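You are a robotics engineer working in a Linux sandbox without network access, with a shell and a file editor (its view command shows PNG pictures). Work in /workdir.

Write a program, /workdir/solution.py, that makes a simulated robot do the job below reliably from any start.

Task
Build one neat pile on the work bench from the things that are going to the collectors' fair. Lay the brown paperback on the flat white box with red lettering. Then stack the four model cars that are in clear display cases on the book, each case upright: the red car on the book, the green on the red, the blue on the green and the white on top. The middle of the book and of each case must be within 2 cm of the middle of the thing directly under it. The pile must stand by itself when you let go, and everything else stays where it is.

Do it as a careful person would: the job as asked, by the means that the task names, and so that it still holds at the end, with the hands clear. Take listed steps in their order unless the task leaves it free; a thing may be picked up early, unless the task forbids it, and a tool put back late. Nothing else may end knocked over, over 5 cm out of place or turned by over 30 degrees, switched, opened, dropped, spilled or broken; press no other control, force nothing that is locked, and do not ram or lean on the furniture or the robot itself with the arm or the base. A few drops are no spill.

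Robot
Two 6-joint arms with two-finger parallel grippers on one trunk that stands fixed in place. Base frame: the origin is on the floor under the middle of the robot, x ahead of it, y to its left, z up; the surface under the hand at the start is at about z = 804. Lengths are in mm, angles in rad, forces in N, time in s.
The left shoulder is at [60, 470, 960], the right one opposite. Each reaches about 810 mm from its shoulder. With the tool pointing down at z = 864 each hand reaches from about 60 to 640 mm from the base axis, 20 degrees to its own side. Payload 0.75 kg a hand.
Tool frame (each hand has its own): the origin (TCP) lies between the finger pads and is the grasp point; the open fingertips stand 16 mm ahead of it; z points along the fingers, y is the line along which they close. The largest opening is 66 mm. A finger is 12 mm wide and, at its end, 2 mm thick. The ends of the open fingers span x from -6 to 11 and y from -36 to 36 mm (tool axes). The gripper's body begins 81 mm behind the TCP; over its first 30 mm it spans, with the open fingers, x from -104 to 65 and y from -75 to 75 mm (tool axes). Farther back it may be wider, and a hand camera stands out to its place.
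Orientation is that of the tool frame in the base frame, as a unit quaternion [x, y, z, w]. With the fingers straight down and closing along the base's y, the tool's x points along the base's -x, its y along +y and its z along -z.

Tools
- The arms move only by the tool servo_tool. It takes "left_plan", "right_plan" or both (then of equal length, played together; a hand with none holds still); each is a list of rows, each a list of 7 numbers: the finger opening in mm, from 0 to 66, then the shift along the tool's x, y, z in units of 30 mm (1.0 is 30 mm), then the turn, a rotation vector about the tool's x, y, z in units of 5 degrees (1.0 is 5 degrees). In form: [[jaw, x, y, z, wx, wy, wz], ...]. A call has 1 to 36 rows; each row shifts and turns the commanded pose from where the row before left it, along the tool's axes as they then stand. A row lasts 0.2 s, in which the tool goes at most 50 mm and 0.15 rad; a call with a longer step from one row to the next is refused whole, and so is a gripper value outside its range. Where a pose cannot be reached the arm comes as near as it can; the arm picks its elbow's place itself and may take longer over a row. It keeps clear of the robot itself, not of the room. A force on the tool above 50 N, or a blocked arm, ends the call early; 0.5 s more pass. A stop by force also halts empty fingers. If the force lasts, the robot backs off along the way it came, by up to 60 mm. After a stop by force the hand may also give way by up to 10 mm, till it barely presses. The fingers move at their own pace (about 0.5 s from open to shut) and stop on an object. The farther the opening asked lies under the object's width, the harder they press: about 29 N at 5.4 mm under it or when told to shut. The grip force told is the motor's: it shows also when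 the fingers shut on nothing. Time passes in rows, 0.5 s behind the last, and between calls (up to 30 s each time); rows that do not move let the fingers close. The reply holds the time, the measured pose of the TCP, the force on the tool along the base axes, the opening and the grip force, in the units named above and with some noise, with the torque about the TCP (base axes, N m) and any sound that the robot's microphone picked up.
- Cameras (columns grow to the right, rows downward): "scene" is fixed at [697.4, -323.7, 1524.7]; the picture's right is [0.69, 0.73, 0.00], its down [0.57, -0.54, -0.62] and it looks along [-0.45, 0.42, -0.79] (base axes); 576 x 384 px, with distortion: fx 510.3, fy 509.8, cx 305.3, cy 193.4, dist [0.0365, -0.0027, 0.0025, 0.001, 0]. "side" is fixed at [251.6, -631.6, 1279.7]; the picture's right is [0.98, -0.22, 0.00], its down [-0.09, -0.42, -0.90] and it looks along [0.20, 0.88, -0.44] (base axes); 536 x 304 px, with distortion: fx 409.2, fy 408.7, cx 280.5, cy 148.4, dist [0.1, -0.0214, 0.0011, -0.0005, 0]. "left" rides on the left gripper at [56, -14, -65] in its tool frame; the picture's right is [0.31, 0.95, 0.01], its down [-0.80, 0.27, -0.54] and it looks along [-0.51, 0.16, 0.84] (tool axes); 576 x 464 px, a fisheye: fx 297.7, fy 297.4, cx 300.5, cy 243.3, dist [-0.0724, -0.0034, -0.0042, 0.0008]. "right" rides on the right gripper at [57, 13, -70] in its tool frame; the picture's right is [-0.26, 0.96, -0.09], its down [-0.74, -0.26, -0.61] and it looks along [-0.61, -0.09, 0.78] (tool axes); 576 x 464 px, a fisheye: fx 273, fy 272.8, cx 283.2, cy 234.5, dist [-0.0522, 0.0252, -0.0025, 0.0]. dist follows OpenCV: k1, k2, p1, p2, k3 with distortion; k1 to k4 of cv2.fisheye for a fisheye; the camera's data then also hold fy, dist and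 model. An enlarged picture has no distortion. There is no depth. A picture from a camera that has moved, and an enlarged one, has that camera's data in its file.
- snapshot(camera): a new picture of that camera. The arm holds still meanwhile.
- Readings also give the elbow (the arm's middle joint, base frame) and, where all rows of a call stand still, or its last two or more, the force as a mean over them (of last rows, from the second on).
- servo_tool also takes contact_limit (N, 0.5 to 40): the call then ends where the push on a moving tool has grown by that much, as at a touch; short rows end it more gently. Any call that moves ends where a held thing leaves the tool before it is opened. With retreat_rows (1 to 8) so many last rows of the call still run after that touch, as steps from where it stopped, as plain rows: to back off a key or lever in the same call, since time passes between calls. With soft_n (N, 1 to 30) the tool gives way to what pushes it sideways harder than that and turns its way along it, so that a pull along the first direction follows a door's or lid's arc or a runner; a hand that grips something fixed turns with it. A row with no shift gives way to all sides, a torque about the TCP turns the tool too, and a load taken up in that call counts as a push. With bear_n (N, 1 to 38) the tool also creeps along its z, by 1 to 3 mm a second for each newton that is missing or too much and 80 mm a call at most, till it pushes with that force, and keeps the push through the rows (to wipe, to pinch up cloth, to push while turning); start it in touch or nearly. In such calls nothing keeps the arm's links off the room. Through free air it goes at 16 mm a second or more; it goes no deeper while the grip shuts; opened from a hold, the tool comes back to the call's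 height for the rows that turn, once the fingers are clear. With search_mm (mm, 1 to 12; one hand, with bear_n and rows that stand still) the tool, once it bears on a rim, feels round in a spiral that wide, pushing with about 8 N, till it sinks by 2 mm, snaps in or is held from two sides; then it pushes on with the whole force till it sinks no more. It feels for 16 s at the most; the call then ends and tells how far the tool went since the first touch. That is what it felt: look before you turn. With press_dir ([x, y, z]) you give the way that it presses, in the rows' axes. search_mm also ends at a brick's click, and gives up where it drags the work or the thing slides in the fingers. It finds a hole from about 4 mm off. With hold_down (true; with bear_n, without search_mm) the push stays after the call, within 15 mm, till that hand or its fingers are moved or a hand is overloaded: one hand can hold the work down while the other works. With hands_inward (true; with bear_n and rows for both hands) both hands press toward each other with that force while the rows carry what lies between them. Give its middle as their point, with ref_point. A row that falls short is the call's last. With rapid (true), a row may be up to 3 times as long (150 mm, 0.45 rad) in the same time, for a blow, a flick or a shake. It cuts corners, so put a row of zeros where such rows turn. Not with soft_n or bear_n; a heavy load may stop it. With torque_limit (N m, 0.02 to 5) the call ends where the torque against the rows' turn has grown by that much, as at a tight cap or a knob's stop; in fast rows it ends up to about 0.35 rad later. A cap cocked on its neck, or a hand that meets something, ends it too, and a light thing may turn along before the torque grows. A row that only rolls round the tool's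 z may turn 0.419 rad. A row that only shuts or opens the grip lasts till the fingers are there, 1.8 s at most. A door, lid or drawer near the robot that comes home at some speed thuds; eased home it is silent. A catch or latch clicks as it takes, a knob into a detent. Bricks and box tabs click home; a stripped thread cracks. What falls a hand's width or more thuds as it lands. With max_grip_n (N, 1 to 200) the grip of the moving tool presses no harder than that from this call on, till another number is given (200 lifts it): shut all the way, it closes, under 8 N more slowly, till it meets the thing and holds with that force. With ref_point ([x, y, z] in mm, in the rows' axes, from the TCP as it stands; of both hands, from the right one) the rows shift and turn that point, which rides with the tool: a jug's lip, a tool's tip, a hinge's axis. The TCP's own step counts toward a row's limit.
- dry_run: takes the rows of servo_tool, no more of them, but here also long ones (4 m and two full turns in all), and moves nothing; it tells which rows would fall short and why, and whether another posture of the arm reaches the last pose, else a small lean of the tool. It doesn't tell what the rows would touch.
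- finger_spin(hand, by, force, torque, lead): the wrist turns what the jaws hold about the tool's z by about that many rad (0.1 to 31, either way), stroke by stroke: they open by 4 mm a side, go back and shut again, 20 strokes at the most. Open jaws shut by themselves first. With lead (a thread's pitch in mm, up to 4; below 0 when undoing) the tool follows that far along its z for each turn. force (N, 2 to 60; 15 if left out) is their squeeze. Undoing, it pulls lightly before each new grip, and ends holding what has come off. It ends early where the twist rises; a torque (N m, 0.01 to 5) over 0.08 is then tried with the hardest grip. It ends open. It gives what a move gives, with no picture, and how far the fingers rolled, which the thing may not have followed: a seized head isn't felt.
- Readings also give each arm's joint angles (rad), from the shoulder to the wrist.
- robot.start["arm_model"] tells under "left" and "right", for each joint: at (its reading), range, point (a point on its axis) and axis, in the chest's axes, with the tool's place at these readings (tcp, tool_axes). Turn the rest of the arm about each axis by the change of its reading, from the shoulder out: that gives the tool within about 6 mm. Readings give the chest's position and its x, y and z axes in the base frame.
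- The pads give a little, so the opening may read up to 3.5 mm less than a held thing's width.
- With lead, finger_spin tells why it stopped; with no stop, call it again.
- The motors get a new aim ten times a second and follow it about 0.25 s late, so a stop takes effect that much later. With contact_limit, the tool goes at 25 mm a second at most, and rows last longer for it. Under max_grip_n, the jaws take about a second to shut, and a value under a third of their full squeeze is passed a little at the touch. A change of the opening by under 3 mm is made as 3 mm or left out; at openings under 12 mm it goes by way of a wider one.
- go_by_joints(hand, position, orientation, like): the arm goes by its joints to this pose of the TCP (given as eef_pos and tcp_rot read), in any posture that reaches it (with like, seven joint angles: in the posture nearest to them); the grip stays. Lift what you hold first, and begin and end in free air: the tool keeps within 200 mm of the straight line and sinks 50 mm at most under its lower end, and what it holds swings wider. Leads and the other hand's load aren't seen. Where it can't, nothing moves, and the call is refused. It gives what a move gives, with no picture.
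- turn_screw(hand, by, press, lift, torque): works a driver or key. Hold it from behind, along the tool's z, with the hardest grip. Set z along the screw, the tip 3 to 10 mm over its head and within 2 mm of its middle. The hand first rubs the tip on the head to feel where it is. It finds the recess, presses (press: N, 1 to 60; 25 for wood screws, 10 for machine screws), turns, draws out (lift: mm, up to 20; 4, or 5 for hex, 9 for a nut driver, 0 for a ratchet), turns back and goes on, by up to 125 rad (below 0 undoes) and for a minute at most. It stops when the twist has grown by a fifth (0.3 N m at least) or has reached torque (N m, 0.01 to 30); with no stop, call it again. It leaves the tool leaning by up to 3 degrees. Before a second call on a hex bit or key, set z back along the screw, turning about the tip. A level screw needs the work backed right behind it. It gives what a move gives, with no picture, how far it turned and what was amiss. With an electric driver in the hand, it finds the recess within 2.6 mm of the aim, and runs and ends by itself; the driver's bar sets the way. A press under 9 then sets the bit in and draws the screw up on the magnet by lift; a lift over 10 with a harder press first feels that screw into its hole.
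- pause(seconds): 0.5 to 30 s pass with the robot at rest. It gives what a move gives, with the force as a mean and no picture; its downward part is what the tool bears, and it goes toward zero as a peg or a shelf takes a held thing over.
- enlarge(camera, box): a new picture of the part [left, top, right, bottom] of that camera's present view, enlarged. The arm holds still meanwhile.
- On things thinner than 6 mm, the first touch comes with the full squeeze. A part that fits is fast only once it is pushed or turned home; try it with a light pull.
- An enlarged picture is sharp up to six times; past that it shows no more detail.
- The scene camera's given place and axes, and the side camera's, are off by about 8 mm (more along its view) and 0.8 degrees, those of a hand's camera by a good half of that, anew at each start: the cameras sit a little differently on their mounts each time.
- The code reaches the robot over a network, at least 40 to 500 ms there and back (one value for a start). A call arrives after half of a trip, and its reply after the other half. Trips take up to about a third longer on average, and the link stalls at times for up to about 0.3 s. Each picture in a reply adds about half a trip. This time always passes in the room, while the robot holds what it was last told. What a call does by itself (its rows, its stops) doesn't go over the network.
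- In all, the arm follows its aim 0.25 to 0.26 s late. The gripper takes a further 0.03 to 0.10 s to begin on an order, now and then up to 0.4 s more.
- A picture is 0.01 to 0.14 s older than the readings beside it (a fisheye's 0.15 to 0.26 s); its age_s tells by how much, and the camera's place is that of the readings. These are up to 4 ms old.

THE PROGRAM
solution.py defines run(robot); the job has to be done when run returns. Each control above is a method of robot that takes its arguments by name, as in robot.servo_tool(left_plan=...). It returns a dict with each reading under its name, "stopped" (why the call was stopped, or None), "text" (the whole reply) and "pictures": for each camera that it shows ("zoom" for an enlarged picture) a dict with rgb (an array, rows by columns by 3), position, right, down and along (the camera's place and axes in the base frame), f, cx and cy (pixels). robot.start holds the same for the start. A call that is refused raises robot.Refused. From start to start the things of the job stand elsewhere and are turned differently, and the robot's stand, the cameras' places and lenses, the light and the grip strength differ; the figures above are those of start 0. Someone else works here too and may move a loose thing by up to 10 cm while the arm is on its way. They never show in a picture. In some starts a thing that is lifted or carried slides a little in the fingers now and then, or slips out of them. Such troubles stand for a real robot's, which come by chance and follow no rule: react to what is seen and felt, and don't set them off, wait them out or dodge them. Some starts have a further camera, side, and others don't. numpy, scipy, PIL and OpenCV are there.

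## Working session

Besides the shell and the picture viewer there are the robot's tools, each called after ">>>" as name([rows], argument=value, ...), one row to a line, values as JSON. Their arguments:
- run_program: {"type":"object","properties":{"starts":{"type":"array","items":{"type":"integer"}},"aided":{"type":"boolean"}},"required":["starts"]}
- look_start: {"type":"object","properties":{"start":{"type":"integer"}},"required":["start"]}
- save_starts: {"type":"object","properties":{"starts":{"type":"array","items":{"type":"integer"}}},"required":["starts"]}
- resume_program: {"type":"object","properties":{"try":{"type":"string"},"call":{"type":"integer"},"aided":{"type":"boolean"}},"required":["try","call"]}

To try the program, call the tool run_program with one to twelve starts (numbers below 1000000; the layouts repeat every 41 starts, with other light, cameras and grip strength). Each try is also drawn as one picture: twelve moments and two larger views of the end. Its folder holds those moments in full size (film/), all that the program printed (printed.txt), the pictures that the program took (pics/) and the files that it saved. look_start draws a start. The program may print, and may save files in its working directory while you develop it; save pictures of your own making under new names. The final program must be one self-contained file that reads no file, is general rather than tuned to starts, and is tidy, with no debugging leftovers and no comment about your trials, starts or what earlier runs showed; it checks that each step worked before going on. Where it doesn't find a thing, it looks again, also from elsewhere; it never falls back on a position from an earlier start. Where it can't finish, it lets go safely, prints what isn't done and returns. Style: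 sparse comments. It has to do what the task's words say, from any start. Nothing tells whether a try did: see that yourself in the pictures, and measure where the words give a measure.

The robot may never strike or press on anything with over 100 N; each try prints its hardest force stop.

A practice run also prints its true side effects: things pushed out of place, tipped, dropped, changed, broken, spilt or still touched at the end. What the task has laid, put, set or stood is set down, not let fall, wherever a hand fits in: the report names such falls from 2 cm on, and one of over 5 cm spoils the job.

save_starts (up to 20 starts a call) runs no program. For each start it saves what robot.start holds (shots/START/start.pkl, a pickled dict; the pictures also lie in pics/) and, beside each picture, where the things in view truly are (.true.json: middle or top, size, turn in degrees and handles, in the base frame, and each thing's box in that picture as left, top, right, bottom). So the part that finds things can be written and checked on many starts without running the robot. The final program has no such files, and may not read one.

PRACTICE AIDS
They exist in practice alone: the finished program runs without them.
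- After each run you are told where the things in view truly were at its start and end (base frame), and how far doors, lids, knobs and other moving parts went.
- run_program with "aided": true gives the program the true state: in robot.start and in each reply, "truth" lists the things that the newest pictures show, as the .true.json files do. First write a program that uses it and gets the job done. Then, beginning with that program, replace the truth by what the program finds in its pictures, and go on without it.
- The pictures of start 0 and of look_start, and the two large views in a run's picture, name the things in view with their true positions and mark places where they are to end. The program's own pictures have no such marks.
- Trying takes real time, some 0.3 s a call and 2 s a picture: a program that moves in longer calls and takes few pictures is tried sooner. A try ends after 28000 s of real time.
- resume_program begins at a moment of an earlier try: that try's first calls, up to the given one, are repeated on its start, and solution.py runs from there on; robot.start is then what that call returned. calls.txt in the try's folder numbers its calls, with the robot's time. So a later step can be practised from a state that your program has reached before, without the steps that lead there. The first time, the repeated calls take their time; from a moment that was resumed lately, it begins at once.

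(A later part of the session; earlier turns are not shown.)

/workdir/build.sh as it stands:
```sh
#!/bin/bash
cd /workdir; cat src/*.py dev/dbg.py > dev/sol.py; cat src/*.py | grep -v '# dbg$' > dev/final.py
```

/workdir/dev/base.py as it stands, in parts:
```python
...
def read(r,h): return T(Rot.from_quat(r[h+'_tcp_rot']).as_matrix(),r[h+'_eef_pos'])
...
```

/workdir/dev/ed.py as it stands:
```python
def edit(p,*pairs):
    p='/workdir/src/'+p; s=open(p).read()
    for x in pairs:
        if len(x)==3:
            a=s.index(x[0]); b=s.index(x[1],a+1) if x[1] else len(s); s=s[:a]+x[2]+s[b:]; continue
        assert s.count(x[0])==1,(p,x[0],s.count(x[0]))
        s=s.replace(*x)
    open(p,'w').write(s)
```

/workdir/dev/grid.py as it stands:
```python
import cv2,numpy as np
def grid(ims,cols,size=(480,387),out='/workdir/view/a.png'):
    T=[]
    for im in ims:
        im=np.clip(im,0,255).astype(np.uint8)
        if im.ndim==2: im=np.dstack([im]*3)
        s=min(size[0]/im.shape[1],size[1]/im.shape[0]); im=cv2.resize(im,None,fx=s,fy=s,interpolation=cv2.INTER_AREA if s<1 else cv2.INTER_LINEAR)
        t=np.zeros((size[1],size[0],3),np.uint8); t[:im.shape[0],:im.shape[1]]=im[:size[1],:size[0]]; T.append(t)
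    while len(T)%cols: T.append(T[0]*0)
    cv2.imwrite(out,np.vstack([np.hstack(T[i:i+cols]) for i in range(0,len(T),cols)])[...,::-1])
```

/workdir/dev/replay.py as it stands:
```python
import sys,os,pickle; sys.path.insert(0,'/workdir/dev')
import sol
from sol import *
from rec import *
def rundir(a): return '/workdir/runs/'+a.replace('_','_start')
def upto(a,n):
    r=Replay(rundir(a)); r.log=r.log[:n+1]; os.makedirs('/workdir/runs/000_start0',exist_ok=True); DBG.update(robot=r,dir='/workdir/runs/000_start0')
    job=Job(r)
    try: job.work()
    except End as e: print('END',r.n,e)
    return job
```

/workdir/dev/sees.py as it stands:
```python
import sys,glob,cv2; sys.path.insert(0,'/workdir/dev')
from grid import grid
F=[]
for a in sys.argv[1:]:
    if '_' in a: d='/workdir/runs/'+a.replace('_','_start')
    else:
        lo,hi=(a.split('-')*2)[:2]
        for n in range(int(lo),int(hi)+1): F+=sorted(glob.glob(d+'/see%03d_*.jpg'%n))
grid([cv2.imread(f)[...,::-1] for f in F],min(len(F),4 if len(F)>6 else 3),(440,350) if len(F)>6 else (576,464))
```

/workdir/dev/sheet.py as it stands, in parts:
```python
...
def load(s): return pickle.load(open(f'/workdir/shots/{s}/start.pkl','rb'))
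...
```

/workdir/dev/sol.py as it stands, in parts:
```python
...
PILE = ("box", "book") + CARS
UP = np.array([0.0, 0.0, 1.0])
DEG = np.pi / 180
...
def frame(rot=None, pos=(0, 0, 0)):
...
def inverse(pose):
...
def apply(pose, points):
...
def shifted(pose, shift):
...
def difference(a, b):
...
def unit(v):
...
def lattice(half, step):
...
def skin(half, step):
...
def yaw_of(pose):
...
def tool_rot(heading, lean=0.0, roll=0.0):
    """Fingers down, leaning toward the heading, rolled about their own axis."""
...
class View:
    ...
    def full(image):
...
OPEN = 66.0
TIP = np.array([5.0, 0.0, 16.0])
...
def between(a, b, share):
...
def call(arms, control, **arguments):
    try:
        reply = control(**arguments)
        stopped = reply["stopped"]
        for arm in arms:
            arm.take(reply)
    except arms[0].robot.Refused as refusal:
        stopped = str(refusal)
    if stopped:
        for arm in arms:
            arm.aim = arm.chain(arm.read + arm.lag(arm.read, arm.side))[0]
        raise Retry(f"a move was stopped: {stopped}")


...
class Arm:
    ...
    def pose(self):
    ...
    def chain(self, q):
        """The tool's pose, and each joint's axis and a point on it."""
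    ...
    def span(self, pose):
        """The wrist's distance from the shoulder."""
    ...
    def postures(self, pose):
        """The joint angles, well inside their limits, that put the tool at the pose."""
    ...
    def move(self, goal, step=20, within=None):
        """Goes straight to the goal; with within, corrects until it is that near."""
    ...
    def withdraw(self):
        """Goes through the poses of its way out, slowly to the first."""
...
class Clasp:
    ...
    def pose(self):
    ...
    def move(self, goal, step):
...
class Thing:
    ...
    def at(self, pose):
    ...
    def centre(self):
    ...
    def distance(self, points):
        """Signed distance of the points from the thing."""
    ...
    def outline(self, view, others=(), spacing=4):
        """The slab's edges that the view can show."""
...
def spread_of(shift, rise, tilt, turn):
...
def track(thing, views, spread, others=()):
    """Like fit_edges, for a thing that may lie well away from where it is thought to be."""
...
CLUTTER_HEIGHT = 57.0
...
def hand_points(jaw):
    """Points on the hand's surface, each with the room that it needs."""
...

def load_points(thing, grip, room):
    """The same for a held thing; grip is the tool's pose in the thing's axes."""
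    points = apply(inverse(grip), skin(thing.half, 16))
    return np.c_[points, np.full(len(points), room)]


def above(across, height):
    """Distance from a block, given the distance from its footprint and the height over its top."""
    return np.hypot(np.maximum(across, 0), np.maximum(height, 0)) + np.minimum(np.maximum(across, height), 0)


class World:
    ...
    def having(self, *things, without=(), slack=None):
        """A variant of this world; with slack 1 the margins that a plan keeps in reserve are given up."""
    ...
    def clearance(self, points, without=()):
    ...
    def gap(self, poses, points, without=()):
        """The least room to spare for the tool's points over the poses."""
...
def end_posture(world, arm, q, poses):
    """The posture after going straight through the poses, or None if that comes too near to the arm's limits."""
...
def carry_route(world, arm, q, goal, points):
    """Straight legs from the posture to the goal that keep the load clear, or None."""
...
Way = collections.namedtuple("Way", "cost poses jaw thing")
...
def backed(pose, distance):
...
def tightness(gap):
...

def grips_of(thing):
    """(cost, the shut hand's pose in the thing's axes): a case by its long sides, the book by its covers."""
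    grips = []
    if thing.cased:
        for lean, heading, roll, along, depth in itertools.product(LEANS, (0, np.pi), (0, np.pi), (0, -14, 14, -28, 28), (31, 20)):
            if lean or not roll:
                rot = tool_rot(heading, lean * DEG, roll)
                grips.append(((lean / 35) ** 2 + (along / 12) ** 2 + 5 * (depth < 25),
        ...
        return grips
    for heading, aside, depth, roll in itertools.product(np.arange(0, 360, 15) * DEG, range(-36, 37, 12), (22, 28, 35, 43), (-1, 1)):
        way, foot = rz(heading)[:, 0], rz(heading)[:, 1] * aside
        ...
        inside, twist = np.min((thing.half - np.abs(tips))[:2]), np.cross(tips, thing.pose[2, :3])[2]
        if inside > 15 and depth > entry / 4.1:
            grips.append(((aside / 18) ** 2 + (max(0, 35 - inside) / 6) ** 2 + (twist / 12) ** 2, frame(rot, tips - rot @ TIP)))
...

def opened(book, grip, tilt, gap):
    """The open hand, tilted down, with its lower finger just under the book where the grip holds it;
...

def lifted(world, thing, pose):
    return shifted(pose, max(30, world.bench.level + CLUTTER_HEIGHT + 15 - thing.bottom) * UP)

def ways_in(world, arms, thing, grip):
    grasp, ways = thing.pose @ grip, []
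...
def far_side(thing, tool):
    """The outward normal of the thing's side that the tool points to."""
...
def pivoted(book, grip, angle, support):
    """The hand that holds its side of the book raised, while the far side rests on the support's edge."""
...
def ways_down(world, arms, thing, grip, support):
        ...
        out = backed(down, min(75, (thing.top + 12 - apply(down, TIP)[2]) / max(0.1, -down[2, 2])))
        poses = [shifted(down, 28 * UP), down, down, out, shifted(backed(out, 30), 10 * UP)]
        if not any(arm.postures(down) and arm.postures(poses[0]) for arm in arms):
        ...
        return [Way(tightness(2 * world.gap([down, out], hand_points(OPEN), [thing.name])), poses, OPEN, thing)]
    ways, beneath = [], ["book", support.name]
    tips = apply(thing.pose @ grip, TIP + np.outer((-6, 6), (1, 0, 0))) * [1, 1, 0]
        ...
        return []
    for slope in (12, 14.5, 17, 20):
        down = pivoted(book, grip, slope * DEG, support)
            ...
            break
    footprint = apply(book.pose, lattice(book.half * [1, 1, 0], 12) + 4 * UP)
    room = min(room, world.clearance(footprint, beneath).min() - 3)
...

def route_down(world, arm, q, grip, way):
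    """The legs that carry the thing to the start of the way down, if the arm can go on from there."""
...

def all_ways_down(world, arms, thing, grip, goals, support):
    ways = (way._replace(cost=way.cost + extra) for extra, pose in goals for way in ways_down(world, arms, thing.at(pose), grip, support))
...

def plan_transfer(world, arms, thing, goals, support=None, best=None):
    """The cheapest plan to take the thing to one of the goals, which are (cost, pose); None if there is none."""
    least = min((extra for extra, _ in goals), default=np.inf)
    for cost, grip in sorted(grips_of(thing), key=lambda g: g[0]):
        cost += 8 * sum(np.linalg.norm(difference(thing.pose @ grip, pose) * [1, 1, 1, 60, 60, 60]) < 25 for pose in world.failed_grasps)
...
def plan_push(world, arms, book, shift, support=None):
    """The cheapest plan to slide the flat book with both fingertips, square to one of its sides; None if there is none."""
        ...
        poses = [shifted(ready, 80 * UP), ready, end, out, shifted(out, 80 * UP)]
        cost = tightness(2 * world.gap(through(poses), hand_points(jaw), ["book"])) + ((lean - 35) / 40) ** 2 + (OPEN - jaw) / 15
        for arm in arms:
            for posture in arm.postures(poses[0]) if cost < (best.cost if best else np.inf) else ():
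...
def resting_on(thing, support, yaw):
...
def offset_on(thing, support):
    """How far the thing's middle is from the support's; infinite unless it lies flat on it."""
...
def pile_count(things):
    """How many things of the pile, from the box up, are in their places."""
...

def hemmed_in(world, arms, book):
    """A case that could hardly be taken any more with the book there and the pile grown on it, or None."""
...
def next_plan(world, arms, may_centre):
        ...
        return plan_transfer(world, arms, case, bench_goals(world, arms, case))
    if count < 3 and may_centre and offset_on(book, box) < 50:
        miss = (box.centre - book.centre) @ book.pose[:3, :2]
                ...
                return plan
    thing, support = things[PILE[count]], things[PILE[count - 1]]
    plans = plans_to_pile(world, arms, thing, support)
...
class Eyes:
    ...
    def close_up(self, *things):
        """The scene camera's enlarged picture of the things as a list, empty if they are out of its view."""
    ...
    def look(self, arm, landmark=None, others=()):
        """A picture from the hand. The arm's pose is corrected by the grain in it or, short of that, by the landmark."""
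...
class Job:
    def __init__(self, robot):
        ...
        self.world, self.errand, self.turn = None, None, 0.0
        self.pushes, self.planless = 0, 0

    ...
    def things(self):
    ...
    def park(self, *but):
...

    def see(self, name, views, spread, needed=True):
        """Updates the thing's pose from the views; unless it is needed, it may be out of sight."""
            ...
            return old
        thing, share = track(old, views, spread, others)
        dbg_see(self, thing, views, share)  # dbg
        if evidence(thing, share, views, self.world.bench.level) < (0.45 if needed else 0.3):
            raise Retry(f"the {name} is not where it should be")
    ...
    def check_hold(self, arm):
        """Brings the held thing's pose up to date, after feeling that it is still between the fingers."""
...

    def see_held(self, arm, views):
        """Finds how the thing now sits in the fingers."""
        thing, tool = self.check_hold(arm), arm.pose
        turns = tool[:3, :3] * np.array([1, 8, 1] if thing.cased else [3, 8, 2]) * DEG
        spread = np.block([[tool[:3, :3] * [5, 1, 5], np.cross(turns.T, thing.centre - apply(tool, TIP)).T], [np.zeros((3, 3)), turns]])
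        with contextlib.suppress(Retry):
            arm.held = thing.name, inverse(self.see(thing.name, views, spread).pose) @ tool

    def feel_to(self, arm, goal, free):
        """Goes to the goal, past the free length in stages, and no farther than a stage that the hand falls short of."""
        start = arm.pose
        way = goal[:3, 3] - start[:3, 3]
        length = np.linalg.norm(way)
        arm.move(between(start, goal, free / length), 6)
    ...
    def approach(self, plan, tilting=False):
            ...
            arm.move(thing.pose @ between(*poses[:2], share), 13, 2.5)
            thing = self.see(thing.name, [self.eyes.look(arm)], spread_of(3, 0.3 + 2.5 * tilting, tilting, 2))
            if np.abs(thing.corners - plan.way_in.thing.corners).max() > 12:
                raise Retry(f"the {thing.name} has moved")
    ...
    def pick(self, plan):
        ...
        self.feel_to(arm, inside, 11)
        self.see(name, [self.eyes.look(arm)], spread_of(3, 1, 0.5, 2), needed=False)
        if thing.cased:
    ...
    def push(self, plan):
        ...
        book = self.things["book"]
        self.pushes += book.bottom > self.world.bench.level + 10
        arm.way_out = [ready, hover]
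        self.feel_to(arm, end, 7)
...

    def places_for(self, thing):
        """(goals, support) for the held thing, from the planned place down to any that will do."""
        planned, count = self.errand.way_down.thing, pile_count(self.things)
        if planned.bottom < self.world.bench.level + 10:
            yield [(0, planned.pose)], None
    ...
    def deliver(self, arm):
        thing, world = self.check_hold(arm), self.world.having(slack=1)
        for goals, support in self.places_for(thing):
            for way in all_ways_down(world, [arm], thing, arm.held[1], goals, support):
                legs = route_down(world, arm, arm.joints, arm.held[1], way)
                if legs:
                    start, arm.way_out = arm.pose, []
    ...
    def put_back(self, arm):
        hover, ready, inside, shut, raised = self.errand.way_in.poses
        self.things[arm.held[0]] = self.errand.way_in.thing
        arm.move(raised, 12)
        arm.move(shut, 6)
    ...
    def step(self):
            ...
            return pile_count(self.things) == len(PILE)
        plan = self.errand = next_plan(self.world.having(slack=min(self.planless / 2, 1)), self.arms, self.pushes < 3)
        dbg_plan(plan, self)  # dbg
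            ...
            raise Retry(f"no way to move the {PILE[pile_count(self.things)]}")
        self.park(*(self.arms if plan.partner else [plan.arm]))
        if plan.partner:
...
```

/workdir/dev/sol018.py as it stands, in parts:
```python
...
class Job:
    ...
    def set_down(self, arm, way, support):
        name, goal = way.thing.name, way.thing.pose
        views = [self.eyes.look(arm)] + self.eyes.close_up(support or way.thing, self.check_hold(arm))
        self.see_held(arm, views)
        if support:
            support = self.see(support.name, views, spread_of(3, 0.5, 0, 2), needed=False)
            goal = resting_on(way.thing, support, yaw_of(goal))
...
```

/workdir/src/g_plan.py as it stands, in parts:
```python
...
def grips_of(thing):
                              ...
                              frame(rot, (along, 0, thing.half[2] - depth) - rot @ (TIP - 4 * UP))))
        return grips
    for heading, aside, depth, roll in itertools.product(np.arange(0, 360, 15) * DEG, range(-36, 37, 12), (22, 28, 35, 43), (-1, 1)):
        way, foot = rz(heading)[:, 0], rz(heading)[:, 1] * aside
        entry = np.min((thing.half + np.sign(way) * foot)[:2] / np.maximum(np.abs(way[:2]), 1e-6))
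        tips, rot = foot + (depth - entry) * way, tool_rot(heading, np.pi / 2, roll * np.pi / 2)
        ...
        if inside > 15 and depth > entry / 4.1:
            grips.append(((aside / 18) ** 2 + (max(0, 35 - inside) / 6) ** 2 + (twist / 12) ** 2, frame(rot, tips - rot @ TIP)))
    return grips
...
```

```bash
cd /workdir && cat > /tmp/t.py <<'E'
import sys; sys.path.insert(0,'/workdir/dev')
from replay import *
job=upto('022_17',74); W=job.world; arm=job.arms[0]; plan=job.errand; turn=job.turn
book,box=W.things['book'],W.things['box']; w=W.having(slack=2)
thing=book.at(resting_on(book,box,yaw_of(box.pose)+turn)); print(turn/DEG)
for grip in (plan.grip,arm.held[1]):
    print(apply(grip,TIP),difference(plan.grip,grip)[3:]/DEG)
    tips = apply(thing.pose @ grip, TIP + np.outer((-6, 6), (1, 0, 0))) * [1, 1, 0]
    for offset in range(0, 31, 2):
        b = thing.at(shifted(thing.pose, -offset * far_side(box, thing.pose @ grip)))
        if box.distance(tips + b.centre - thing.centre + box.centre[2] * UP).min() > 4.5: break
    down = pivoted(b, grip, 12 * DEG, box); print(offset,len(arm.postures(down)),arm.span(down),w.gap(down, hand_points(22.0), ['book','box']))
    footprint = apply(b.pose, lattice(b.half * [1, 1, 0], 12) + 4 * UP); print(w.clearance(footprint,['book','box']).min(),W.things['red'].distance(footprint).min())
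    for tilt in (19,25):
        released, out = opened(b, grip, tilt * DEG, 5.5)
        away = shifted(out, 90 * UP - 20 * unit(out[:3, 2] * [1, 1, 0]))
        print(tilt,np.array([w.gap(p, hand_points(OPEN), ['book','box']) for p in [between(down, released, 0.8), released, out, between(out, away, 0.4)]]),w.gap(released, hand_points(OPEN), ["book"]))
E
OMP_NUM_THREADS=1 python /tmp/t.py; python dev/sees.py 022_17 6 46 022_24 29 30
```

```text
the book cannot be set down as it sits in the fingers
END 75 end of log
0.0
[ 0.  34.6  0. ] [0. 0. 0.]
16 2 541.4192948182308 6.369695171730882
44.855446630199594 50.00364177788356
19 [ 8.   8.4 16.4 26.8] 8.447349519481463
25 [14.8 16.1 21.9 35.4] 11.657743550978878
[-6.4 48.7  0.6] [-5.4 -0.1  4.3]
2 0 566.1795874561525 -2.559606540325035
36.0312659269457 36.0312659269457
19 [ 9.7 13.  19.5 45.3] 10.54246267063776
25 [18.3 22.8 26.5 53.7] 11.332274443088586
```

View /workdir/view/a.png

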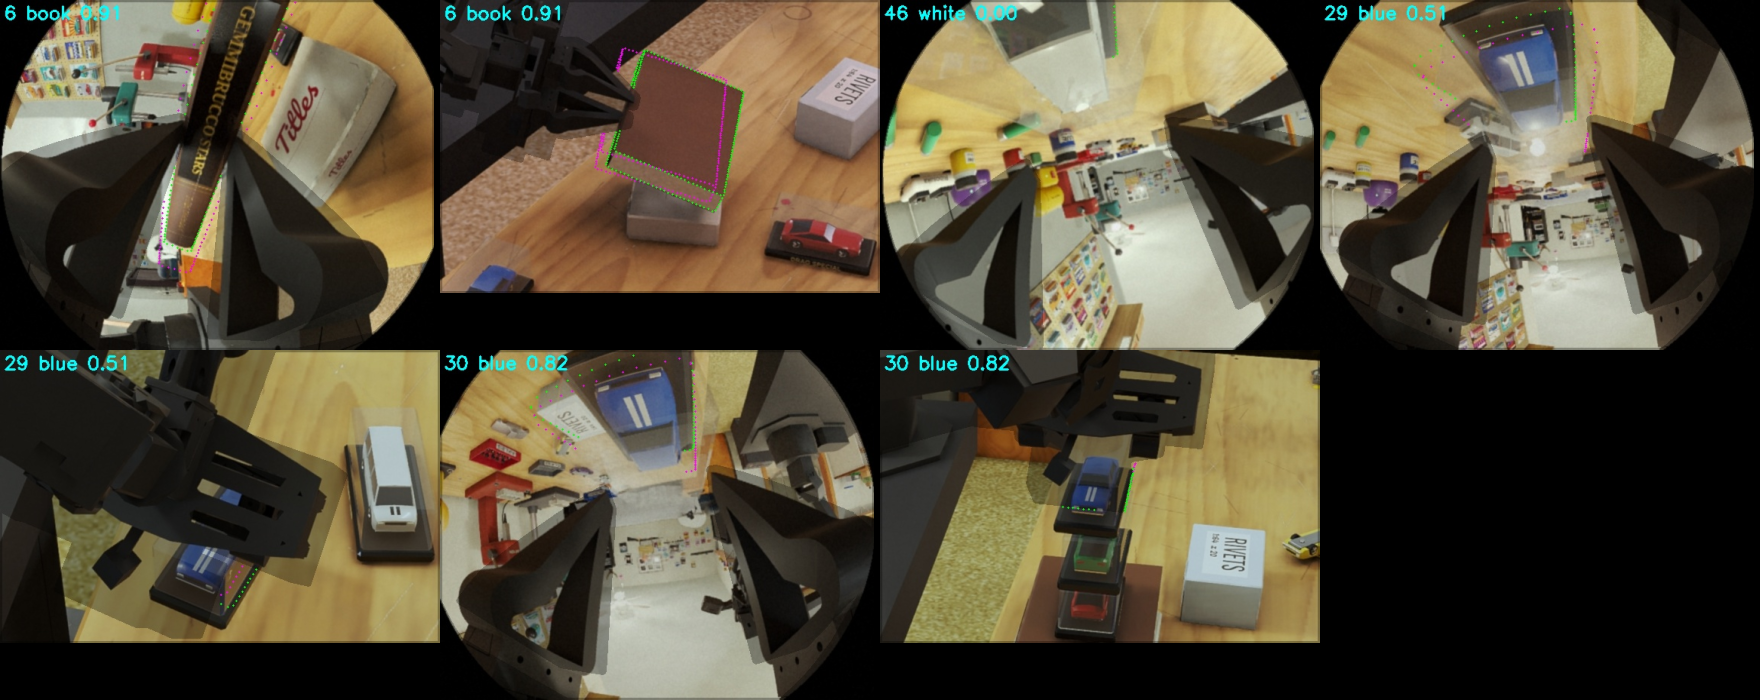

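```bash
cd /workdir && cat > /tmp/e.py <<'E'
import sys; sys.path.insert(0,'/workdir/dev')
from ed import edit
edit('f_world.py',
('def load_points(','def above(','''def load_points(thing, grip, room, sag=0):
    """The same for a held thing, which may come to hang lower by sag; grip is the tool's pose in the thing's axes."""
    points = apply(inverse(grip), skin(thing.half + sag / 2 * UP, 16) - sag / 2 * UP)
    return np.c_[points, np.full(len(points), room)]


'''))
edit('g_plan.py',
('def grips_of(thing):','def grips_of(thing, depths=(22, 28, 35, 43)):'),
('range(-36, 37, 12), (22, 28, 35, 43), (-1, 1))','range(-36, 37, 12), depths, (-1, 1))'),
('if inside > 15 and depth > entry / 4.1:','if inside > 0.7 * depths[0] and depth > entry * depths[0] / 91:'),
('def lifted(','def ways_in(','''def nearly_placed(world, thing):
    return thing.name == "book" and offset_on(thing, world.things["box"]) < 42


def lifted(world, thing, pose):
    height = max(30, world.bench.level + CLUTTER_HEIGHT + 15 - thing.bottom)
    return shifted(pose, (5 if nearly_placed(world, thing) else height) * UP)


'''),
('        poses = [shifted(down, 28 * UP), down, down','    ways, beneath = [], ["book", support.name]',
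'''        if not any(arm.postures(down) and arm.postures(shifted(down, 28 * UP)) for arm in arms):
            return []
        cost = tightness(2 * world.gap([down, out], hand_points(OPEN), [thing.name]))
        return [Way(cost + extra, [shifted(down, height * UP), down, down, out, shifted(backed(out, 30), 10 * UP)], OPEN, thing)
                for extra, height in ((0, 46), (1.5, 28))]
'''),
('    for slope in (12, 14.5, 17, 20):','    footprint = apply(book.pose',
'''    options = []
    for slope in (12, 14.5, 17, 20):
        down = pivoted(book, grip, slope * DEG, support)
        if any(arm.postures(down) for arm in arms) and not (options and options[-1][0] > 4):
            options.append((world.gap(down, hand_points(22.0), beneath), slope, down))
    if not options:
        return []
    room, slope, down = max(options)
'''),
('def route_down(','def all_ways_down(','''def route_down(world, arm, q, grip, way, sag=0):
    """The legs that carry the thing to the start of the way down, if the arm can go on from there."""
    world, start = world.having(without=[way.thing.name]), arm.chain(q)[0]
    if np.linalg.norm(difference(start, way.poses[1]) * [1, 1, 1, 60, 60, 200]) < 50:
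        return end_posture(world, arm, q, [start] + way.poses[1:]) is not None and [start]
    if all(end_posture(world, arm, p, way.poses) is None for p in arm.postures(way.poses[0]) if p[4] * q[4] > 0):
        return None
    points = np.r_[hand_points(50.0 if way.thing.cased else 22.0), load_points(way.thing, grip, 8, sag)]
    return carry_route(world, arm, q, way.poses[0], points)


'''),
('def plan_transfer(world, arms, thing, goals, support=None, best=None):','def plan_transfer(world, arms, thing, goals, support=None, grips=None):'),
('''    least = min((extra for extra, _ in goals), default=np.inf)
    for cost, grip in sorted(grips_of(thing), key''','''    least, best = min((extra for extra, _ in goals), default=np.inf), None
    for cost, grip in sorted(grips_of(thing) if grips is None else grips, key'''),
('def hemmed_in(','''def plan_centring(world, arms, book, box):
    """Brings the book to the middle of the box: held by its very edge if possible, since a push may drag the box along."""
    goal = resting_on(book, box, yaw_of(book.pose))
    grips = [(cost, grip) for cost, grip in grips_of(book, (12, 16, 22))
             if box.distance(apply(goal @ grip, TIP) * [1, 1, 0] + box.centre[2] * UP) > -3]
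    miss = (box.centre - book.centre) @ book.pose[:3, :2]
    plan = plan_transfer(world, arms, book, [(0, goal)], box, grips)
    for i in np.argsort(-np.abs(miss)):
        plan = plan or (abs(miss[i]) > 6.5 and plan_push(world, arms, book, miss[i] * book.pose[:3, i] * [1, 1, 0], box))
    return plan


def hemmed_in('''),
('    if count < 3 and may_centre and offset_on','    thing, support = things[PILE[count]]',
'''    if count < 3 and may_centre and nearly_placed(world, book) and offset_on(book, box) > 11:
        plan = plan_centring(world, arms, book, box)
        if plan:
            return plan
'''),
('((lean - 35) / 40) ** 2 + (OPEN - jaw) / 15\n','((lean - 35) / 40) ** 2 + (OPEN - jaw) / 15 + roll\n'),
)
edit('i_job.py',
('self.pushes, self.planless = 0, 0','self.centrings, self.regrips, self.planless = 0, 0, 0'),
('    def see(self, name','        thing, share = track(old','''    def shown(self, name, views):
        return sum(len(self.things[name].outline(view, self.things.values()).points) for view in views) >= 40

    def see(self, name, views, spread, least=0.45):
        """Updates the thing's pose if the views show enough of it; the least share of its outline has to be found."""
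        old, others = self.things[name], list(self.things.values())
        if not self.shown(name, views):
            return old
'''),
('(0.45 if needed else 0.3)','least'),
('    def see_held(','    def feel_to','''    def see_held(self, arm, views):
        """Finds how the thing now sits in the fingers."""
        for _ in range(3):
            thing, tool = self.check_hold(arm), arm.pose
            turns = tool[:3, :3] * np.array([1, 8, 1] if thing.cased else [3, 8, 2]) * DEG
            swings = np.cross(turns.T, thing.centre - apply(tool, TIP)).T
            with contextlib.suppress(Retry):
                seen = self.see(thing.name, views, np.block([[tool[:3, :3] * [7, 1, 7], swings], [np.zeros((3, 3)), turns]]))
                arm.held = thing.name, inverse(seen.pose) @ tool
            if np.abs(self.things[thing.name].corners - thing.corners).max() < 6:
                break

'''),
('''            thing = self.see(thing.name, [self.eyes.look(arm)], spread_of(3, 0.3 + 2.5 * tilting, tilting, 2))
''','''            views = [self.eyes.look(arm)]
            views += [] if self.shown(thing.name, views) else self.eyes.close_up(thing)
            thing = self.see(thing.name, views, spread_of(3, 0.3 + 2.5 * tilting, tilting, 2))
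'''),
('        self.pushes += book.bottom > self.world.bench.level + 10\n',''),
('''        for arm in arms:
            arm.withdraw()
        views = [self.eyes.look(arm) for arm in arms] + self.eyes.close_up(thing, support or thing)
''','''        views = []
        for arm in arms:
            if not thing.cased:
                arm.move(arm.way_out.pop(0), 7)
                views.append(self.eyes.look(arm))
            arm.withdraw()
        views += [self.eyes.look(arm) for arm in arms] + self.eyes.close_up(thing, support or thing)
'''),
('    def places_for(self, thing):','        if planned.bottom','''    def places_for(self, thing, grip):
        """(goals, support) for the held thing, from the planned place down to any that will do.
        A case that has tilted in the fingers goes back, to be taken anew."""
        planned, count = self.errand.way_down.thing, pile_count(self.things)
        if thing.cased and self.regrips < 3 and np.linalg.norm(difference(self.errand.grip, grip)[3:]) > 9 * DEG:
            self.regrips += 1
            yield [(0, self.errand.way_in.thing.pose)], None
'''),
('self.places_for(thing):','self.places_for(thing, arm.held[1]):'),
('                legs = route_down(world, arm, arm.joints, arm.held[1], way)\n','                legs = route_down(world, arm, arm.joints, arm.held[1], way, 30) or route_down(world, arm, arm.joints, arm.held[1], way)\n'),
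('''        hover, ready, inside, shut, raised = self.errand.way_in.poses
        self.things[arm.held[0]] = self.errand.way_in.thing
''','''        thing = self.things[arm.held[0]] = self.errand.way_in.thing
        slid = thing.centre - (thing.pose @ self.errand.grip @ inverse(arm.held[1]))[:3, 3]
        hover, ready, inside, shut, raised = (shifted(pose, slid * [1, 1, thing.cased]) for pose in self.errand.way_in.poses)
'''),
('''        self.park(*(self.arms if''','''        self.centrings += nearly_placed(self.world, plan.way_in.thing)
        self.park(*(self.arms if'''),
('self.pushes < 3','self.centrings < 3'))
s=open('/workdir/src/i_job.py').read().replace('needed=False','0.3'); open('/workdir/src/i_job.py','w').write(s)
E
python /tmp/e.py && ./build.sh && python - <<'E'
import sys,pickle,glob,os; sys.path.insert(0,'/workdir/dev')
import sol
for f in sorted(glob.glob('/workdir/runs/02[12]_*/w1.pk')):
    s=int(f.split('start')[1].split('/')[0]); W,a=pickle.load(open(f,'rb')); pickle.dump(W,open(f'/workdir/cache/world{s}.pk','wb'))
print(sol.tool_rot(0,0.6,0)[:,0])
E
export OMP_NUM_THREADS=1; python dev/t_plan.py 22 6 10 & python dev/t_plan.py 32 3 28; wait
```

```text
[-0.8  0.  -0.6]
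22 box y-4 book l c9(0 3) [-12  34] p6>25 z841 y-4 8s | book l c18(1 2) [-12  44] p18>25 z841 y-4 4s | red l c0(0 0) [0 0] p90>90 z876 y-4 | green l c1(0 0) [2 0] p62>62 z923 y-4 | blue l c0(0 0) [0 0] p90>90 z970 y-4 | white l c10(0 0) [12  0] p62>62 z1017 y-4
32 box y34 book l c10(0 5) [12 34] p12>25 z838 y34 9s | book l c13(4 5) [-67   0] p39>37 z838 y34 | red l c0(0 0) [0 0] p90>90 z872 y34 | green r c2(0 0) [3 0] p41>41 z919 y34 | blue l c0(0 0) [-1  0] p75>75 z966 y34 | white r c16(6 2) [-26   0] p62>62 z1013 y34
3 box y75 book l c7(1 2) [-64 -30] p6>25 z848 y75 6s | red l c0(0 0) [0 0] p90>90 z882 y75 | blue r c0(0 0) [0 0] p90>90 z830 y-90 | green r c2(0 0) [3 0] p41>41 z929 y75 | blue l c2(0 0) [-3  0] p41>41 z976 y75 | white r c10(0 0) [25  0] p41>41 z1023 y75
6 box y6 book l c10(1 3) [ 24 -34] p12>25 z842 y6 9s | book l c18(1 2) [  0 -44] p18>25 z842 y6 3s | red l c0(0 0) [0 0] p90>90 z877 y6 | green r c3(0 2) [-3  0] p41>41 z924 y6 | blue l c0(0 0) [-1  0] p75>75 z971 y6 | white r c0(0 0) [0 0] p90>90 z825 y-90 | white l c2(0 0) [13  0] p75>75 z1018 y6
10 box y-39 book l c14(0 11) [ 8 29] p12>25 z837 y-39 16s | book l c13(2 4) [ 70 -27] p25>25 z837 y-39 | red l c0(0 0) [1 0] p75>75 z872 y-39 | green r c0(0 0) [-1  0] p75>75 z820 y-90 | green l c0(0 0) [-1  0] p75>75 z919 y-39 | blue l c9(0 0) [25  0] p51>51 z966 y-39 | white r c0(0 0) [1 0] p75>75 z820 y-45 | white l c1(0 0) [-2  0] p62>62 z1013 y-39
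28 box y84 green l c19(8 0) [-31   0] p51>51 j57 z825 y-90 16s | book r c8(1 5) [-62   4] p10>25 z843 y84 8s | red l c1(0 0) [2 0] p62>62 z877 y84 | green l c2(2 0) [-2  0] p62>62 z924 y84 | blue l c0(0 0) [-1  0] p75>75 z971 y84 | white r c3(0 0) [-11   0] p41>41 z1018 y84
```

```bash
cd /workdir && cat > /tmp/e.py <<'E'
import sys; sys.path.insert(0,'/workdir/dev')
from ed import edit
edit('g_plan.py',
('            grips.append(((aside / 18) ** 2 + (max(0, 35 - inside)','    return grips\n\n\ndef opened',
'''            cost = (aside / 18) ** 2 + (max(0, 1.6 * depths[0] - inside) / 6) ** 2 + (twist / 12) ** 2
            grips.append((cost, frame(rot, tips - rot @ TIP)))
'''))
E
python /tmp/e.py && ./build.sh
```

```text
(no output)
```

>>> run_program(starts=[22,6,24,18,20,21])

```text
start 22: the program ran to its end; ended at 497 s after 346 calls; force stops 0; side effects: none; picture: runs/023_start22/film.png
truly, at the start (base frame, mm): paperback middle [415.0, 275.0, 864.0], turned -88.0 degrees; document box middle [333.0, 129.0, 814.0], turned -4.0 degrees; cased model car middle [502.0, 149.0, 823.0], turned 11.0 degrees; cased model car middle [491.0, 44.0, 823.0], turned 13.0 degrees; cased model car middle [309.0, 0.0, 823.0], turned -99.0 degrees; cased model car middle [448.0, -68.0, 823.0], turned -71.0 degrees; paint jar cap middle [546.0, -143.0, 840.0], turned -91.0 degrees; paint jar cap middle [574.0, -80.0, 840.0], turned -59.0 degrees; paint jar middle [546.0, -143.0, 816.0], turned -91.0 degrees; paint jar middle [574.0, -80.0, 816.0], turned -59.0 degrees; parts box middle [415.0, 274.0, 826.0], turned -88.0 degrees; flat rechargeable battery middle [571.0, -246.0, 807.0], turned -15.0 degrees; flat rechargeable battery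 middle [551.0, -315.0, 807.0], turned 17.0 degrees; paint jar cap middle [685.0, -166.0, 840.0], turned -74.0 degrees; paint jar middle [685.0, -166.0, 816.0], turned -74.0 degrees; dull fastback body shell middle [530.0, 322.0, 808.0], turned -46.0 degrees
truly, at the end (base frame, mm): paperback middle [340.0, 136.0, 840.0], turned -119.0 degrees; document box middle [333.0, 128.0, 814.0], turned -4.0 degrees; cased model car middle [341.0, 137.0, 875.0], turned -5.0 degrees; cased model car middle [342.0, 137.0, 922.0], turned -5.0 degrees; cased model car middle [343.0, 136.0, 969.0], turned -5.0 degrees; cased model car middle [343.0, 137.0, 1016.0], turned -5.0 degrees; parts box middle [419.0, 275.0, 826.0], turned -91.0 degrees; rear wheels middle [523.0, 547.0, 815.0], turned to -0.0 degrees (shut 0.0, open 360.0); rebuilt coupe middle [536.0, 528.0, 810.0], turned -54.0 degrees; front wheels middle [549.0, 510.0, 815.0], turned to -0.0 degrees (shut 0.0, open 360.0); rear wheels middle [548.0, 397.0, 817.0], turned to -0.0 degrees (shut 0.0, open 360.0); resin window mould middle [560.0, -451.0, 806.0], turned -88.0 degrees; resin window mould middle [563.0, -521.0, 806.0], turned -78.0 degrees; dull fastback body shell middle [530.0, 322.0, 808.0], turned -46.0 degrees; rebuilt sedan middle [562.0, 378.0, 811.0], turned -54.0 degrees; flat rechargeable battery middle [551.0, -315.0, 807.0], turned 17.0 degrees
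truly, parts that move: rear wheels turns from 0 (shut) to 360 (open) degrees: -0 at the start, -0 to -0 on the way, -0 at the end; front wheels turns from 0 (shut) to 360 (open) degrees: -0 at the start, -0 to -0 on the way, -0 at the end; rear wheels turns from 0 (shut) to 360 (open) degrees: -0 at the start, -0 to -0 on the way, -0 at the end; front wheels turns from 0 (shut) to 360 (open) degrees: -0 at the start, -0 to -0 on the way, -0 at the end; press lever turns from 0 (shut) to 85 (open) degrees: -0 at the start, -0 to -0 on the way, -0 at the end; front wheels turns from 0 (shut) to 360 (open) degrees: -0 at the start, -0 to -0 on the way, -0 at the end; rear wheels turns from 0 (shut) to 360 (open) degrees: -0 at the start, -0 to -0 on the way, -0 at the end; battery contact spring slides from 0 (shut) to 2 (open) mm: -0 at the start, -0 to -0 on the way, -0 at the end
the blue is not where it should be

start 6: the program ran to its end; ended at 466 s after 371 calls; force stops 0; side effects: none; picture: runs/023_start6/film.png
truly, at the start (base frame, mm): paperback middle [446.0, 257.0, 866.0], turned 142.0 degrees; document box middle [300.0, 104.0, 819.0], turned 5.0 degrees; cased model car middle [514.0, 177.0, 828.0], turned -11.0 degrees; cased model car middle [464.0, -86.0, 828.0], turned -14.0 degrees; cased model car middle [283.0, -70.0, 828.0], turned -87.0 degrees; cased model car middle [402.0, -208.0, 828.0], turned -95.0 degrees; paint jar cap middle [567.0, -107.0, 844.0], turned -67.0 degrees; paint jar middle [567.0, -107.0, 821.0], turned -67.0 degrees; parts box middle [427.0, 303.0, 830.0], turned -87.0 degrees; flat rechargeable battery middle [588.0, -187.0, 811.0], turned -18.0 degrees; flat rechargeable battery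 middle [593.0, -244.0, 811.0], turned -30.0 degrees; flat rechargeable battery middle [585.0, -314.0, 811.0], turned -26.0 degrees; paint jar cap middle [678.0, -187.0, 844.0], turned -100.0 degrees; paint jar middle [678.0, -187.0, 821.0], turned -100.0 degrees; dull fastback body shell middle [539.0, 350.0, 813.0], turned -127.0 degrees; paint jar cap middle [711.0, -25.0, 844.0], turned -76.0 degrees
truly, at the end (base frame, mm): paperback middle [299.0, 115.0, 845.0], turned -91.0 degrees; document box middle [300.0, 104.0, 819.0], turned 5.0 degrees; cased model car middle [300.0, 114.0, 880.0], turned 5.0 degrees; cased model car middle [302.0, 115.0, 927.0], turned 5.0 degrees; cased model car middle [301.0, 113.0, 974.0], turned -174.0 degrees; cased model car middle [302.0, 113.0, 1021.0], turned 7.0 degrees; parts box middle [427.0, 303.0, 830.0], turned -87.0 degrees; rebuilt sedan middle [517.0, 490.0, 815.0], turned -114.0 degrees; resin window mould middle [543.0, -524.0, 811.0], turned -112.0 degrees; resin window mould middle [542.0, -409.0, 811.0], turned -59.0 degrees; dull fastback body shell middle [539.0, 350.0, 813.0], turned -127.0 degrees; rebuilt coupe middle [564.0, 611.0, 814.0], turned -48.0 degrees
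truly, parts that move: press lever turns from 0 (shut) to 85 (open) degrees: -0 at the start, -0 to -0 on the way, -0 at the end; rear wheels turns from 0 (shut) to 360 (open) degrees: -0 at the start, -0 to -0 on the way, -0 at the end; front wheels turns from 0 (shut) to 360 (open) degrees: -0 at the start, -0 to -0 on the way, -0 at the end; front wheels turns from 0 (shut) to 360 (open) degrees: -0 at the start, -0 to -0 on the way, -0 at the end; buffer switch turns from -12 (shut) to 12 (open) degrees: -12 at the start, -12 to -12 on the way, -12 at the end; front wheels turns from 0 (shut) to 360 (open) degrees: -0 at the start, -0 to -0 on the way, -0 at the end; battery contact spring slides from 0 (shut) to 2 (open) mm: -0 at the start, -0 to -0 on the way, -0 at the end; buffing wheel turns from 0 (shut) to 360 (open) degrees: 0 at the start, 0 to 0 on the way, 0 at the end
a move was stopped: stopped in row 11 (left hand): the held thing left the tool; the commanded pose is now the measured one

start 24: the program ran to its end; ended at 418 s after 293 calls; force stops 0; side effects: none; picture: runs/023_start24/film.png
truly, at the start (base frame, mm): paperback middle [473.0, 224.0, 865.0], turned -90.0 degrees; document box middle [355.0, 96.0, 823.0], turned 177.0 degrees; cased model car middle [508.0, 116.0, 831.0], turned 0.0 degrees; cased model car middle [515.0, -157.0, 831.0], turned -9.0 degrees; cased model car middle [321.0, -314.0, 831.0], turned -107.0 degrees; cased model car middle [418.0, -217.0, 831.0], turned -81.0 degrees; parts box middle [473.0, 223.0, 831.0], turned -94.0 degrees; paint jar cap middle [595.0, -228.0, 848.0], turned -130.0 degrees; paint jar middle [595.0, -228.0, 825.0], turned -130.0 degrees; flat rechargeable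 battery middle [552.0, -331.0, 815.0], turned 6.0 degrees; dull van body shell middle [592.0, 48.0, 822.0], turned -123.0 degrees; paint jar cap middle [680.0, -140.0, 848.0], turned -104.0 degrees; paint jar middle [680.0, -140.0, 825.0], turned -104.0 degrees; flat rechargeable battery middle [594.0, -376.0, 815.0], turned -3.0 degrees; dull fastback body shell middle [610.0, 202.0, 816.0], turned -83.0 degrees; resin window mould middle [510.0, -461.0, 815.0], turned -107.0 degrees
truly, at the end (base frame, mm): paperback middle [355.0, 94.0, 849.0], turned 57.0 degrees; document box middle [355.0, 96.0, 823.0], turned 177.0 degrees; cased model car middle [355.0, 95.0, 883.0], turned 87.0 degrees; cased model car middle [355.0, 98.0, 930.0], turned 87.0 degrees; cased model car middle [354.0, 96.0, 977.0], turned -92.0 degrees; cased model car middle [353.0, 96.0, 1024.0], turned -92.0 degrees; resin window mould middle [510.0, -461.0, 815.0], turned -107.0 degrees; parts box middle [473.0, 223.0, 831.0], turned -94.0 degrees; resin window mould middle [566.0, -578.0, 815.0], turned -65.0 degrees; flat rechargeable battery middle [552.0, -331.0, 815.0], turned 6.0 degrees; front wheels middle [553.0, 308.0, 825.0], turned to -0.0 degrees (shut 0.0, open 360.0); flat rechargeable battery middle [592.0, -416.0, 815.0], turned 3.0 degrees
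truly, parts that move: front wheels turns from 0 (shut) to 360 (open) degrees: -0 at the start, -0 to -0 on the way, -0 at the end; rear wheels turns from 0 (shut) to 360 (open) degrees: -0 at the start, -0 to -0 on the way, -0 at the end; front wheels turns from 0 (shut) to 360 (open) degrees: -0 at the start, -0 to -0 on the way, -0 at the end; rear wheels turns from 0 (shut) to 360 (open) degrees: -0 at the start, -0 to -0 on the way, -0 at the end; front wheels turns from 0 (shut) to 360 (open) degrees: -0 at the start, -0 to -0 on the way, -0 at the end; rear wheels turns from 0 (shut) to 360 (open) degrees: -0 at the start, -0 to -0 on the way, -0 at the end; battery contact spring slides from 0 (shut) to 2 (open) mm: -0 at the start, -0 to -0 on the way, -0 at the end
the red is not where it should be

start 18: the program ran to its end; ended at 437 s after 352 calls; force stops 0; side effects: none; picture: runs/023_start18/film.png
truly, at the start (base frame, mm): paperback middle [454.0, 313.0, 856.0], turned -85.0 degrees; document box middle [342.0, 54.0, 808.0], turned 129.0 degrees; cased model car middle [517.0, 207.0, 816.0], turned 18.0 degrees; cased model car middle [637.0, 104.0, 816.0], turned 18.0 degrees; cased model car middle [369.0, -119.0, 816.0], turned -86.0 degrees; cased model car middle [474.0, -25.0, 816.0], turned -69.0 degrees; parts box middle [454.0, 312.0, 819.0], turned -85.0 degrees; rebuilt sedan middle [526.0, 430.0, 804.0], turned -86.0 degrees; dull fastback body shell middle [580.0, 328.0, 801.0], turned -47.0 degrees; dull van body shell middle [631.0, 218.0, 807.0], turned -86.0 degrees
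truly, at the end (base frame, mm): paperback middle [337.0, 59.0, 834.0], turned -46.0 degrees; document box middle [342.0, 54.0, 808.0], turned 129.0 degrees; cased model car middle [337.0, 60.0, 868.0], turned -52.0 degrees; cased model car middle [637.0, 104.0, 816.0], turned 18.0 degrees; cased model car middle [369.0, -119.0, 816.0], turned -86.0 degrees; cased model car middle [474.0, -25.0, 816.0], turned -69.0 degrees; parts box middle [454.0, 310.0, 819.0], turned -85.0 degrees; rear wheels middle [524.0, 454.0, 810.0], turned to -0.0 degrees (shut 0.0, open 360.0); rebuilt sedan middle [526.0, 430.0, 804.0], turned -86.0 degrees; front wheels middle [527.0, 407.0, 810.0], turned to -0.0 degrees (shut 0.0, open 360.0)
truly, parts that move: rear wheels turns from 0 (shut) to 360 (open) degrees: -0 at the start, -0 to -0 on the way, -0 at the end; front wheels turns from 0 (shut) to 360 (open) degrees: -0 at the start, -0 to -0 on the way, -0 at the end; rear wheels turns from 0 (shut) to 360 (open) degrees: -0 at the start, -0 to -0 on the way, -0 at the end; rear wheels turns from 0 (shut) to 360 (open) degrees: -0 at the start, -0 to -0 on the way, -0 at the end; front wheels turns from 0 (shut) to 360 (open) degrees: -0 at the start, -0 to -0 on the way, -0 at the end; front wheels turns from 0 (shut) to 360 (open) degrees: -0 at the start, -0 to -0 on the way, -0 at the end; sealer switch turns from -12 (shut) to 12 (open) degrees: -12 at the start, -12 to -12 on the way, -12 at the end; battery contact spring slides from 0 (shut) to 2 (open) mm: -0 at the start, -0 to -0 on the way, -0 at the end
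the left arm cannot follow its path
no way to move the green
no way to move the green
no way to move the green
no way to move the green
Not done (no way to move the green). Not on the pile: green, blue, white

start 20: the program ran to its end; ended at 559 s after 357 calls; force stops 0; side effects: none; picture: runs/023_start20/film.png
truly, at the start (base frame, mm): paperback middle [441.0, 279.0, 871.0], turned -89.0 degrees; document box middle [302.0, 189.0, 824.0], turned -157.0 degrees; cased model car middle [524.0, 168.0, 832.0], turned -5.0 degrees; cased model car middle [432.0, 12.0, 832.0], turned 19.0 degrees; cased model car middle [292.0, -134.0, 832.0], turned -86.0 degrees; cased model car middle [528.0, -213.0, 832.0], turned -92.0 degrees; paint jar cap middle [563.0, -115.0, 849.0], turned -100.0 degrees; paint jar middle [563.0, -115.0, 826.0], turned -100.0 degrees; parts box middle [441.0, 278.0, 834.0], turned -89.0 degrees; paint jar cap middle [663.0, -50.0, 849.0], turned -98.0 degrees; paint jar cap middle [663.0, -141.0, 849.0], turned -77.0 degrees; paint jar middle [663.0, -50.0, 826.0], turned -98.0 degrees; paint jar middle [663.0, -141.0, 826.0], turned -77.0 degrees; flat rechargeable battery middle [545.0, -356.0, 816.0], turned -4.0 degrees; flat rechargeable battery middle [651.0, -259.0, 816.0], turned 13.0 degrees; dull fastback body shell middle [540.0, 271.0, 817.0], turned -94.0 degrees
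truly, at the end (base frame, mm): paperback middle [303.0, 186.0, 849.0], turned 123.0 degrees; document box middle [302.0, 189.0, 824.0], turned -157.0 degrees; cased model car middle [305.0, 186.0, 884.0], turned 113.0 degrees; cased model car middle [306.0, 185.0, 931.0], turned -67.0 degrees; cased model car middle [307.0, 185.0, 978.0], turned -67.0 degrees; cased model car middle [307.0, 184.0, 1025.0], turned -67.0 degrees; parts box middle [441.0, 278.0, 834.0], turned -89.0 degrees; rear wheels middle [529.0, 418.0, 826.0], turned to -0.0 degrees (shut 0.0, open 360.0); rebuilt sedan middle [529.0, 395.0, 820.0], turned -90.0 degrees; front wheels middle [529.0, 372.0, 826.0], turned to -0.0 degrees (shut 0.0, open 360.0); flat rechargeable battery middle [545.0, -356.0, 816.0], turned -4.0 degrees; resin window mould middle [570.0, -450.0, 816.0], turned -89.0 degrees; resin window mould middle [571.0, -520.0, 816.0], turned -79.0 degrees
truly, parts that move: rear wheels turns from 0 (shut) to 360 (open) degrees: -0 at the start, -0 to -0 on the way, -0 at the end; front wheels turns from 0 (shut) to 360 (open) degrees: -0 at the start, -0 to -0 on the way, -0 at the end; front wheels turns from 0 (shut) to 360 (open) degrees: -0 at the start, -0 to -0 on the way, -0 at the end; rear wheels turns from 0 (shut) to 360 (open) degrees: -0 at the start, -0 to -0 on the way, -0 at the end; front wheels turns from 0 (shut) to 360 (open) degrees: -0 at the start, -0 to -0 on the way, -0 at the end; rear wheels turns from 0 (shut) to 360 (open) degrees: -0 at the start, -0 to -0 on the way, -0 at the end; press lever turns from 0 (shut) to 85 (open) degrees: -0 at the start, -0 to -0 on the way, -0 at the end; battery contact spring slides from 0 (shut) to 2 (open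) mm: -0 at the start, -0 to -0 on the way, -0 at the end
the green is not where it should be

start 21: the program ran to its end; ended at 305 s after 231 calls; force stops 0; side effects: none; picture: runs/023_start21/film.png
truly, at the start (base frame, mm): paperback middle [483.0, 206.0, 861.0], turned -93.0 degrees; document box middle [404.0, -15.0, 814.0], turned 0.0 degrees; cased model car middle [409.0, 101.0, 822.0], turned -19.0 degrees; cased model car middle [577.0, -117.0, 822.0], turned -18.0 degrees; cased model car middle [335.0, -282.0, 822.0], turned -112.0 degrees; cased model car middle [490.0, -265.0, 822.0], turned -75.0 degrees; paint jar cap middle [567.0, -247.0, 839.0], turned -133.0 degrees; scrap sedan middle [627.0, 597.0, 810.0], turned -103.0 degrees; paint jar middle [567.0, -247.0, 816.0], turned -133.0 degrees; torn mould middle [626.0, 803.0, 805.0], turned -105.0 degrees; scrap coupe middle [673.0, 695.0, 809.0], turned -87.0 degrees; flat rechargeable battery middle [608.0, -326.0, 806.0], turned 11.0 degrees; flat rechargeable battery middle [566.0, -385.0, 806.0], turned -32.0 degrees; front wheels middle [679.0, 476.0, 814.0], turned to -0.0 degrees (shut 0.0, open 360.0); paint jar cap middle [683.0, -287.0, 839.0], turned -101.0 degrees; rebuilt coupe middle [696.0, 492.0, 809.0], turned -135.0 degrees
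truly, at the end (base frame, mm): paperback middle [402.0, -19.0, 839.0], turned 71.0 degrees; document box middle [405.0, -15.0, 814.0], turned 0.0 degrees; cased model car middle [400.0, -20.0, 874.0], turned 1.0 degrees; cased model car middle [402.0, -19.0, 921.0], turned 1.0 degrees; cased model car middle [402.0, -17.0, 968.0], turned -179.0 degrees; cased model car middle [405.0, -17.0, 1015.0], turned 1.0 degrees; resin window mould middle [517.0, -518.0, 806.0], turned -72.0 degrees; flat rechargeable battery middle [566.0, -385.0, 806.0], turned -32.0 degrees; resin window mould middle [542.0, -628.0, 806.0], turned -125.0 degrees
truly, parts that move: front wheels turns from 0 (shut) to 360 (open) degrees: -0 at the start, -0 to -0 on the way, -0 at the end; rear wheels turns from 0 (shut) to 360 (open) degrees: -0 at the start, -0 to -0 on the way, -0 at the end; front wheels turns from 0 (shut) to 360 (open) degrees: -0 at the start, -0 to -0 on the way, -0 at the end; front wheels turns from 0 (shut) to 360 (open) degrees: -0 at the start, -0 to -0 on the way, -0 at the end; rear wheels turns from 0 (shut) to 360 (open) degrees: -0 at the start, -0 to -0 on the way, -0 at the end; rear wheels turns from 0 (shut) to 360 (open) degrees: -0 at the start, -0 to -0 on the way, -0 at the end; battery contact spring slides from 0 (shut) to 2 (open) mm: -0 at the start, -0 to -0 on the way, -0 at the end; drill feed lever turns from 0 (shut) to 62 (open) degrees: -0 at the start, -0 to -0 on the way, -0 at the end
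```

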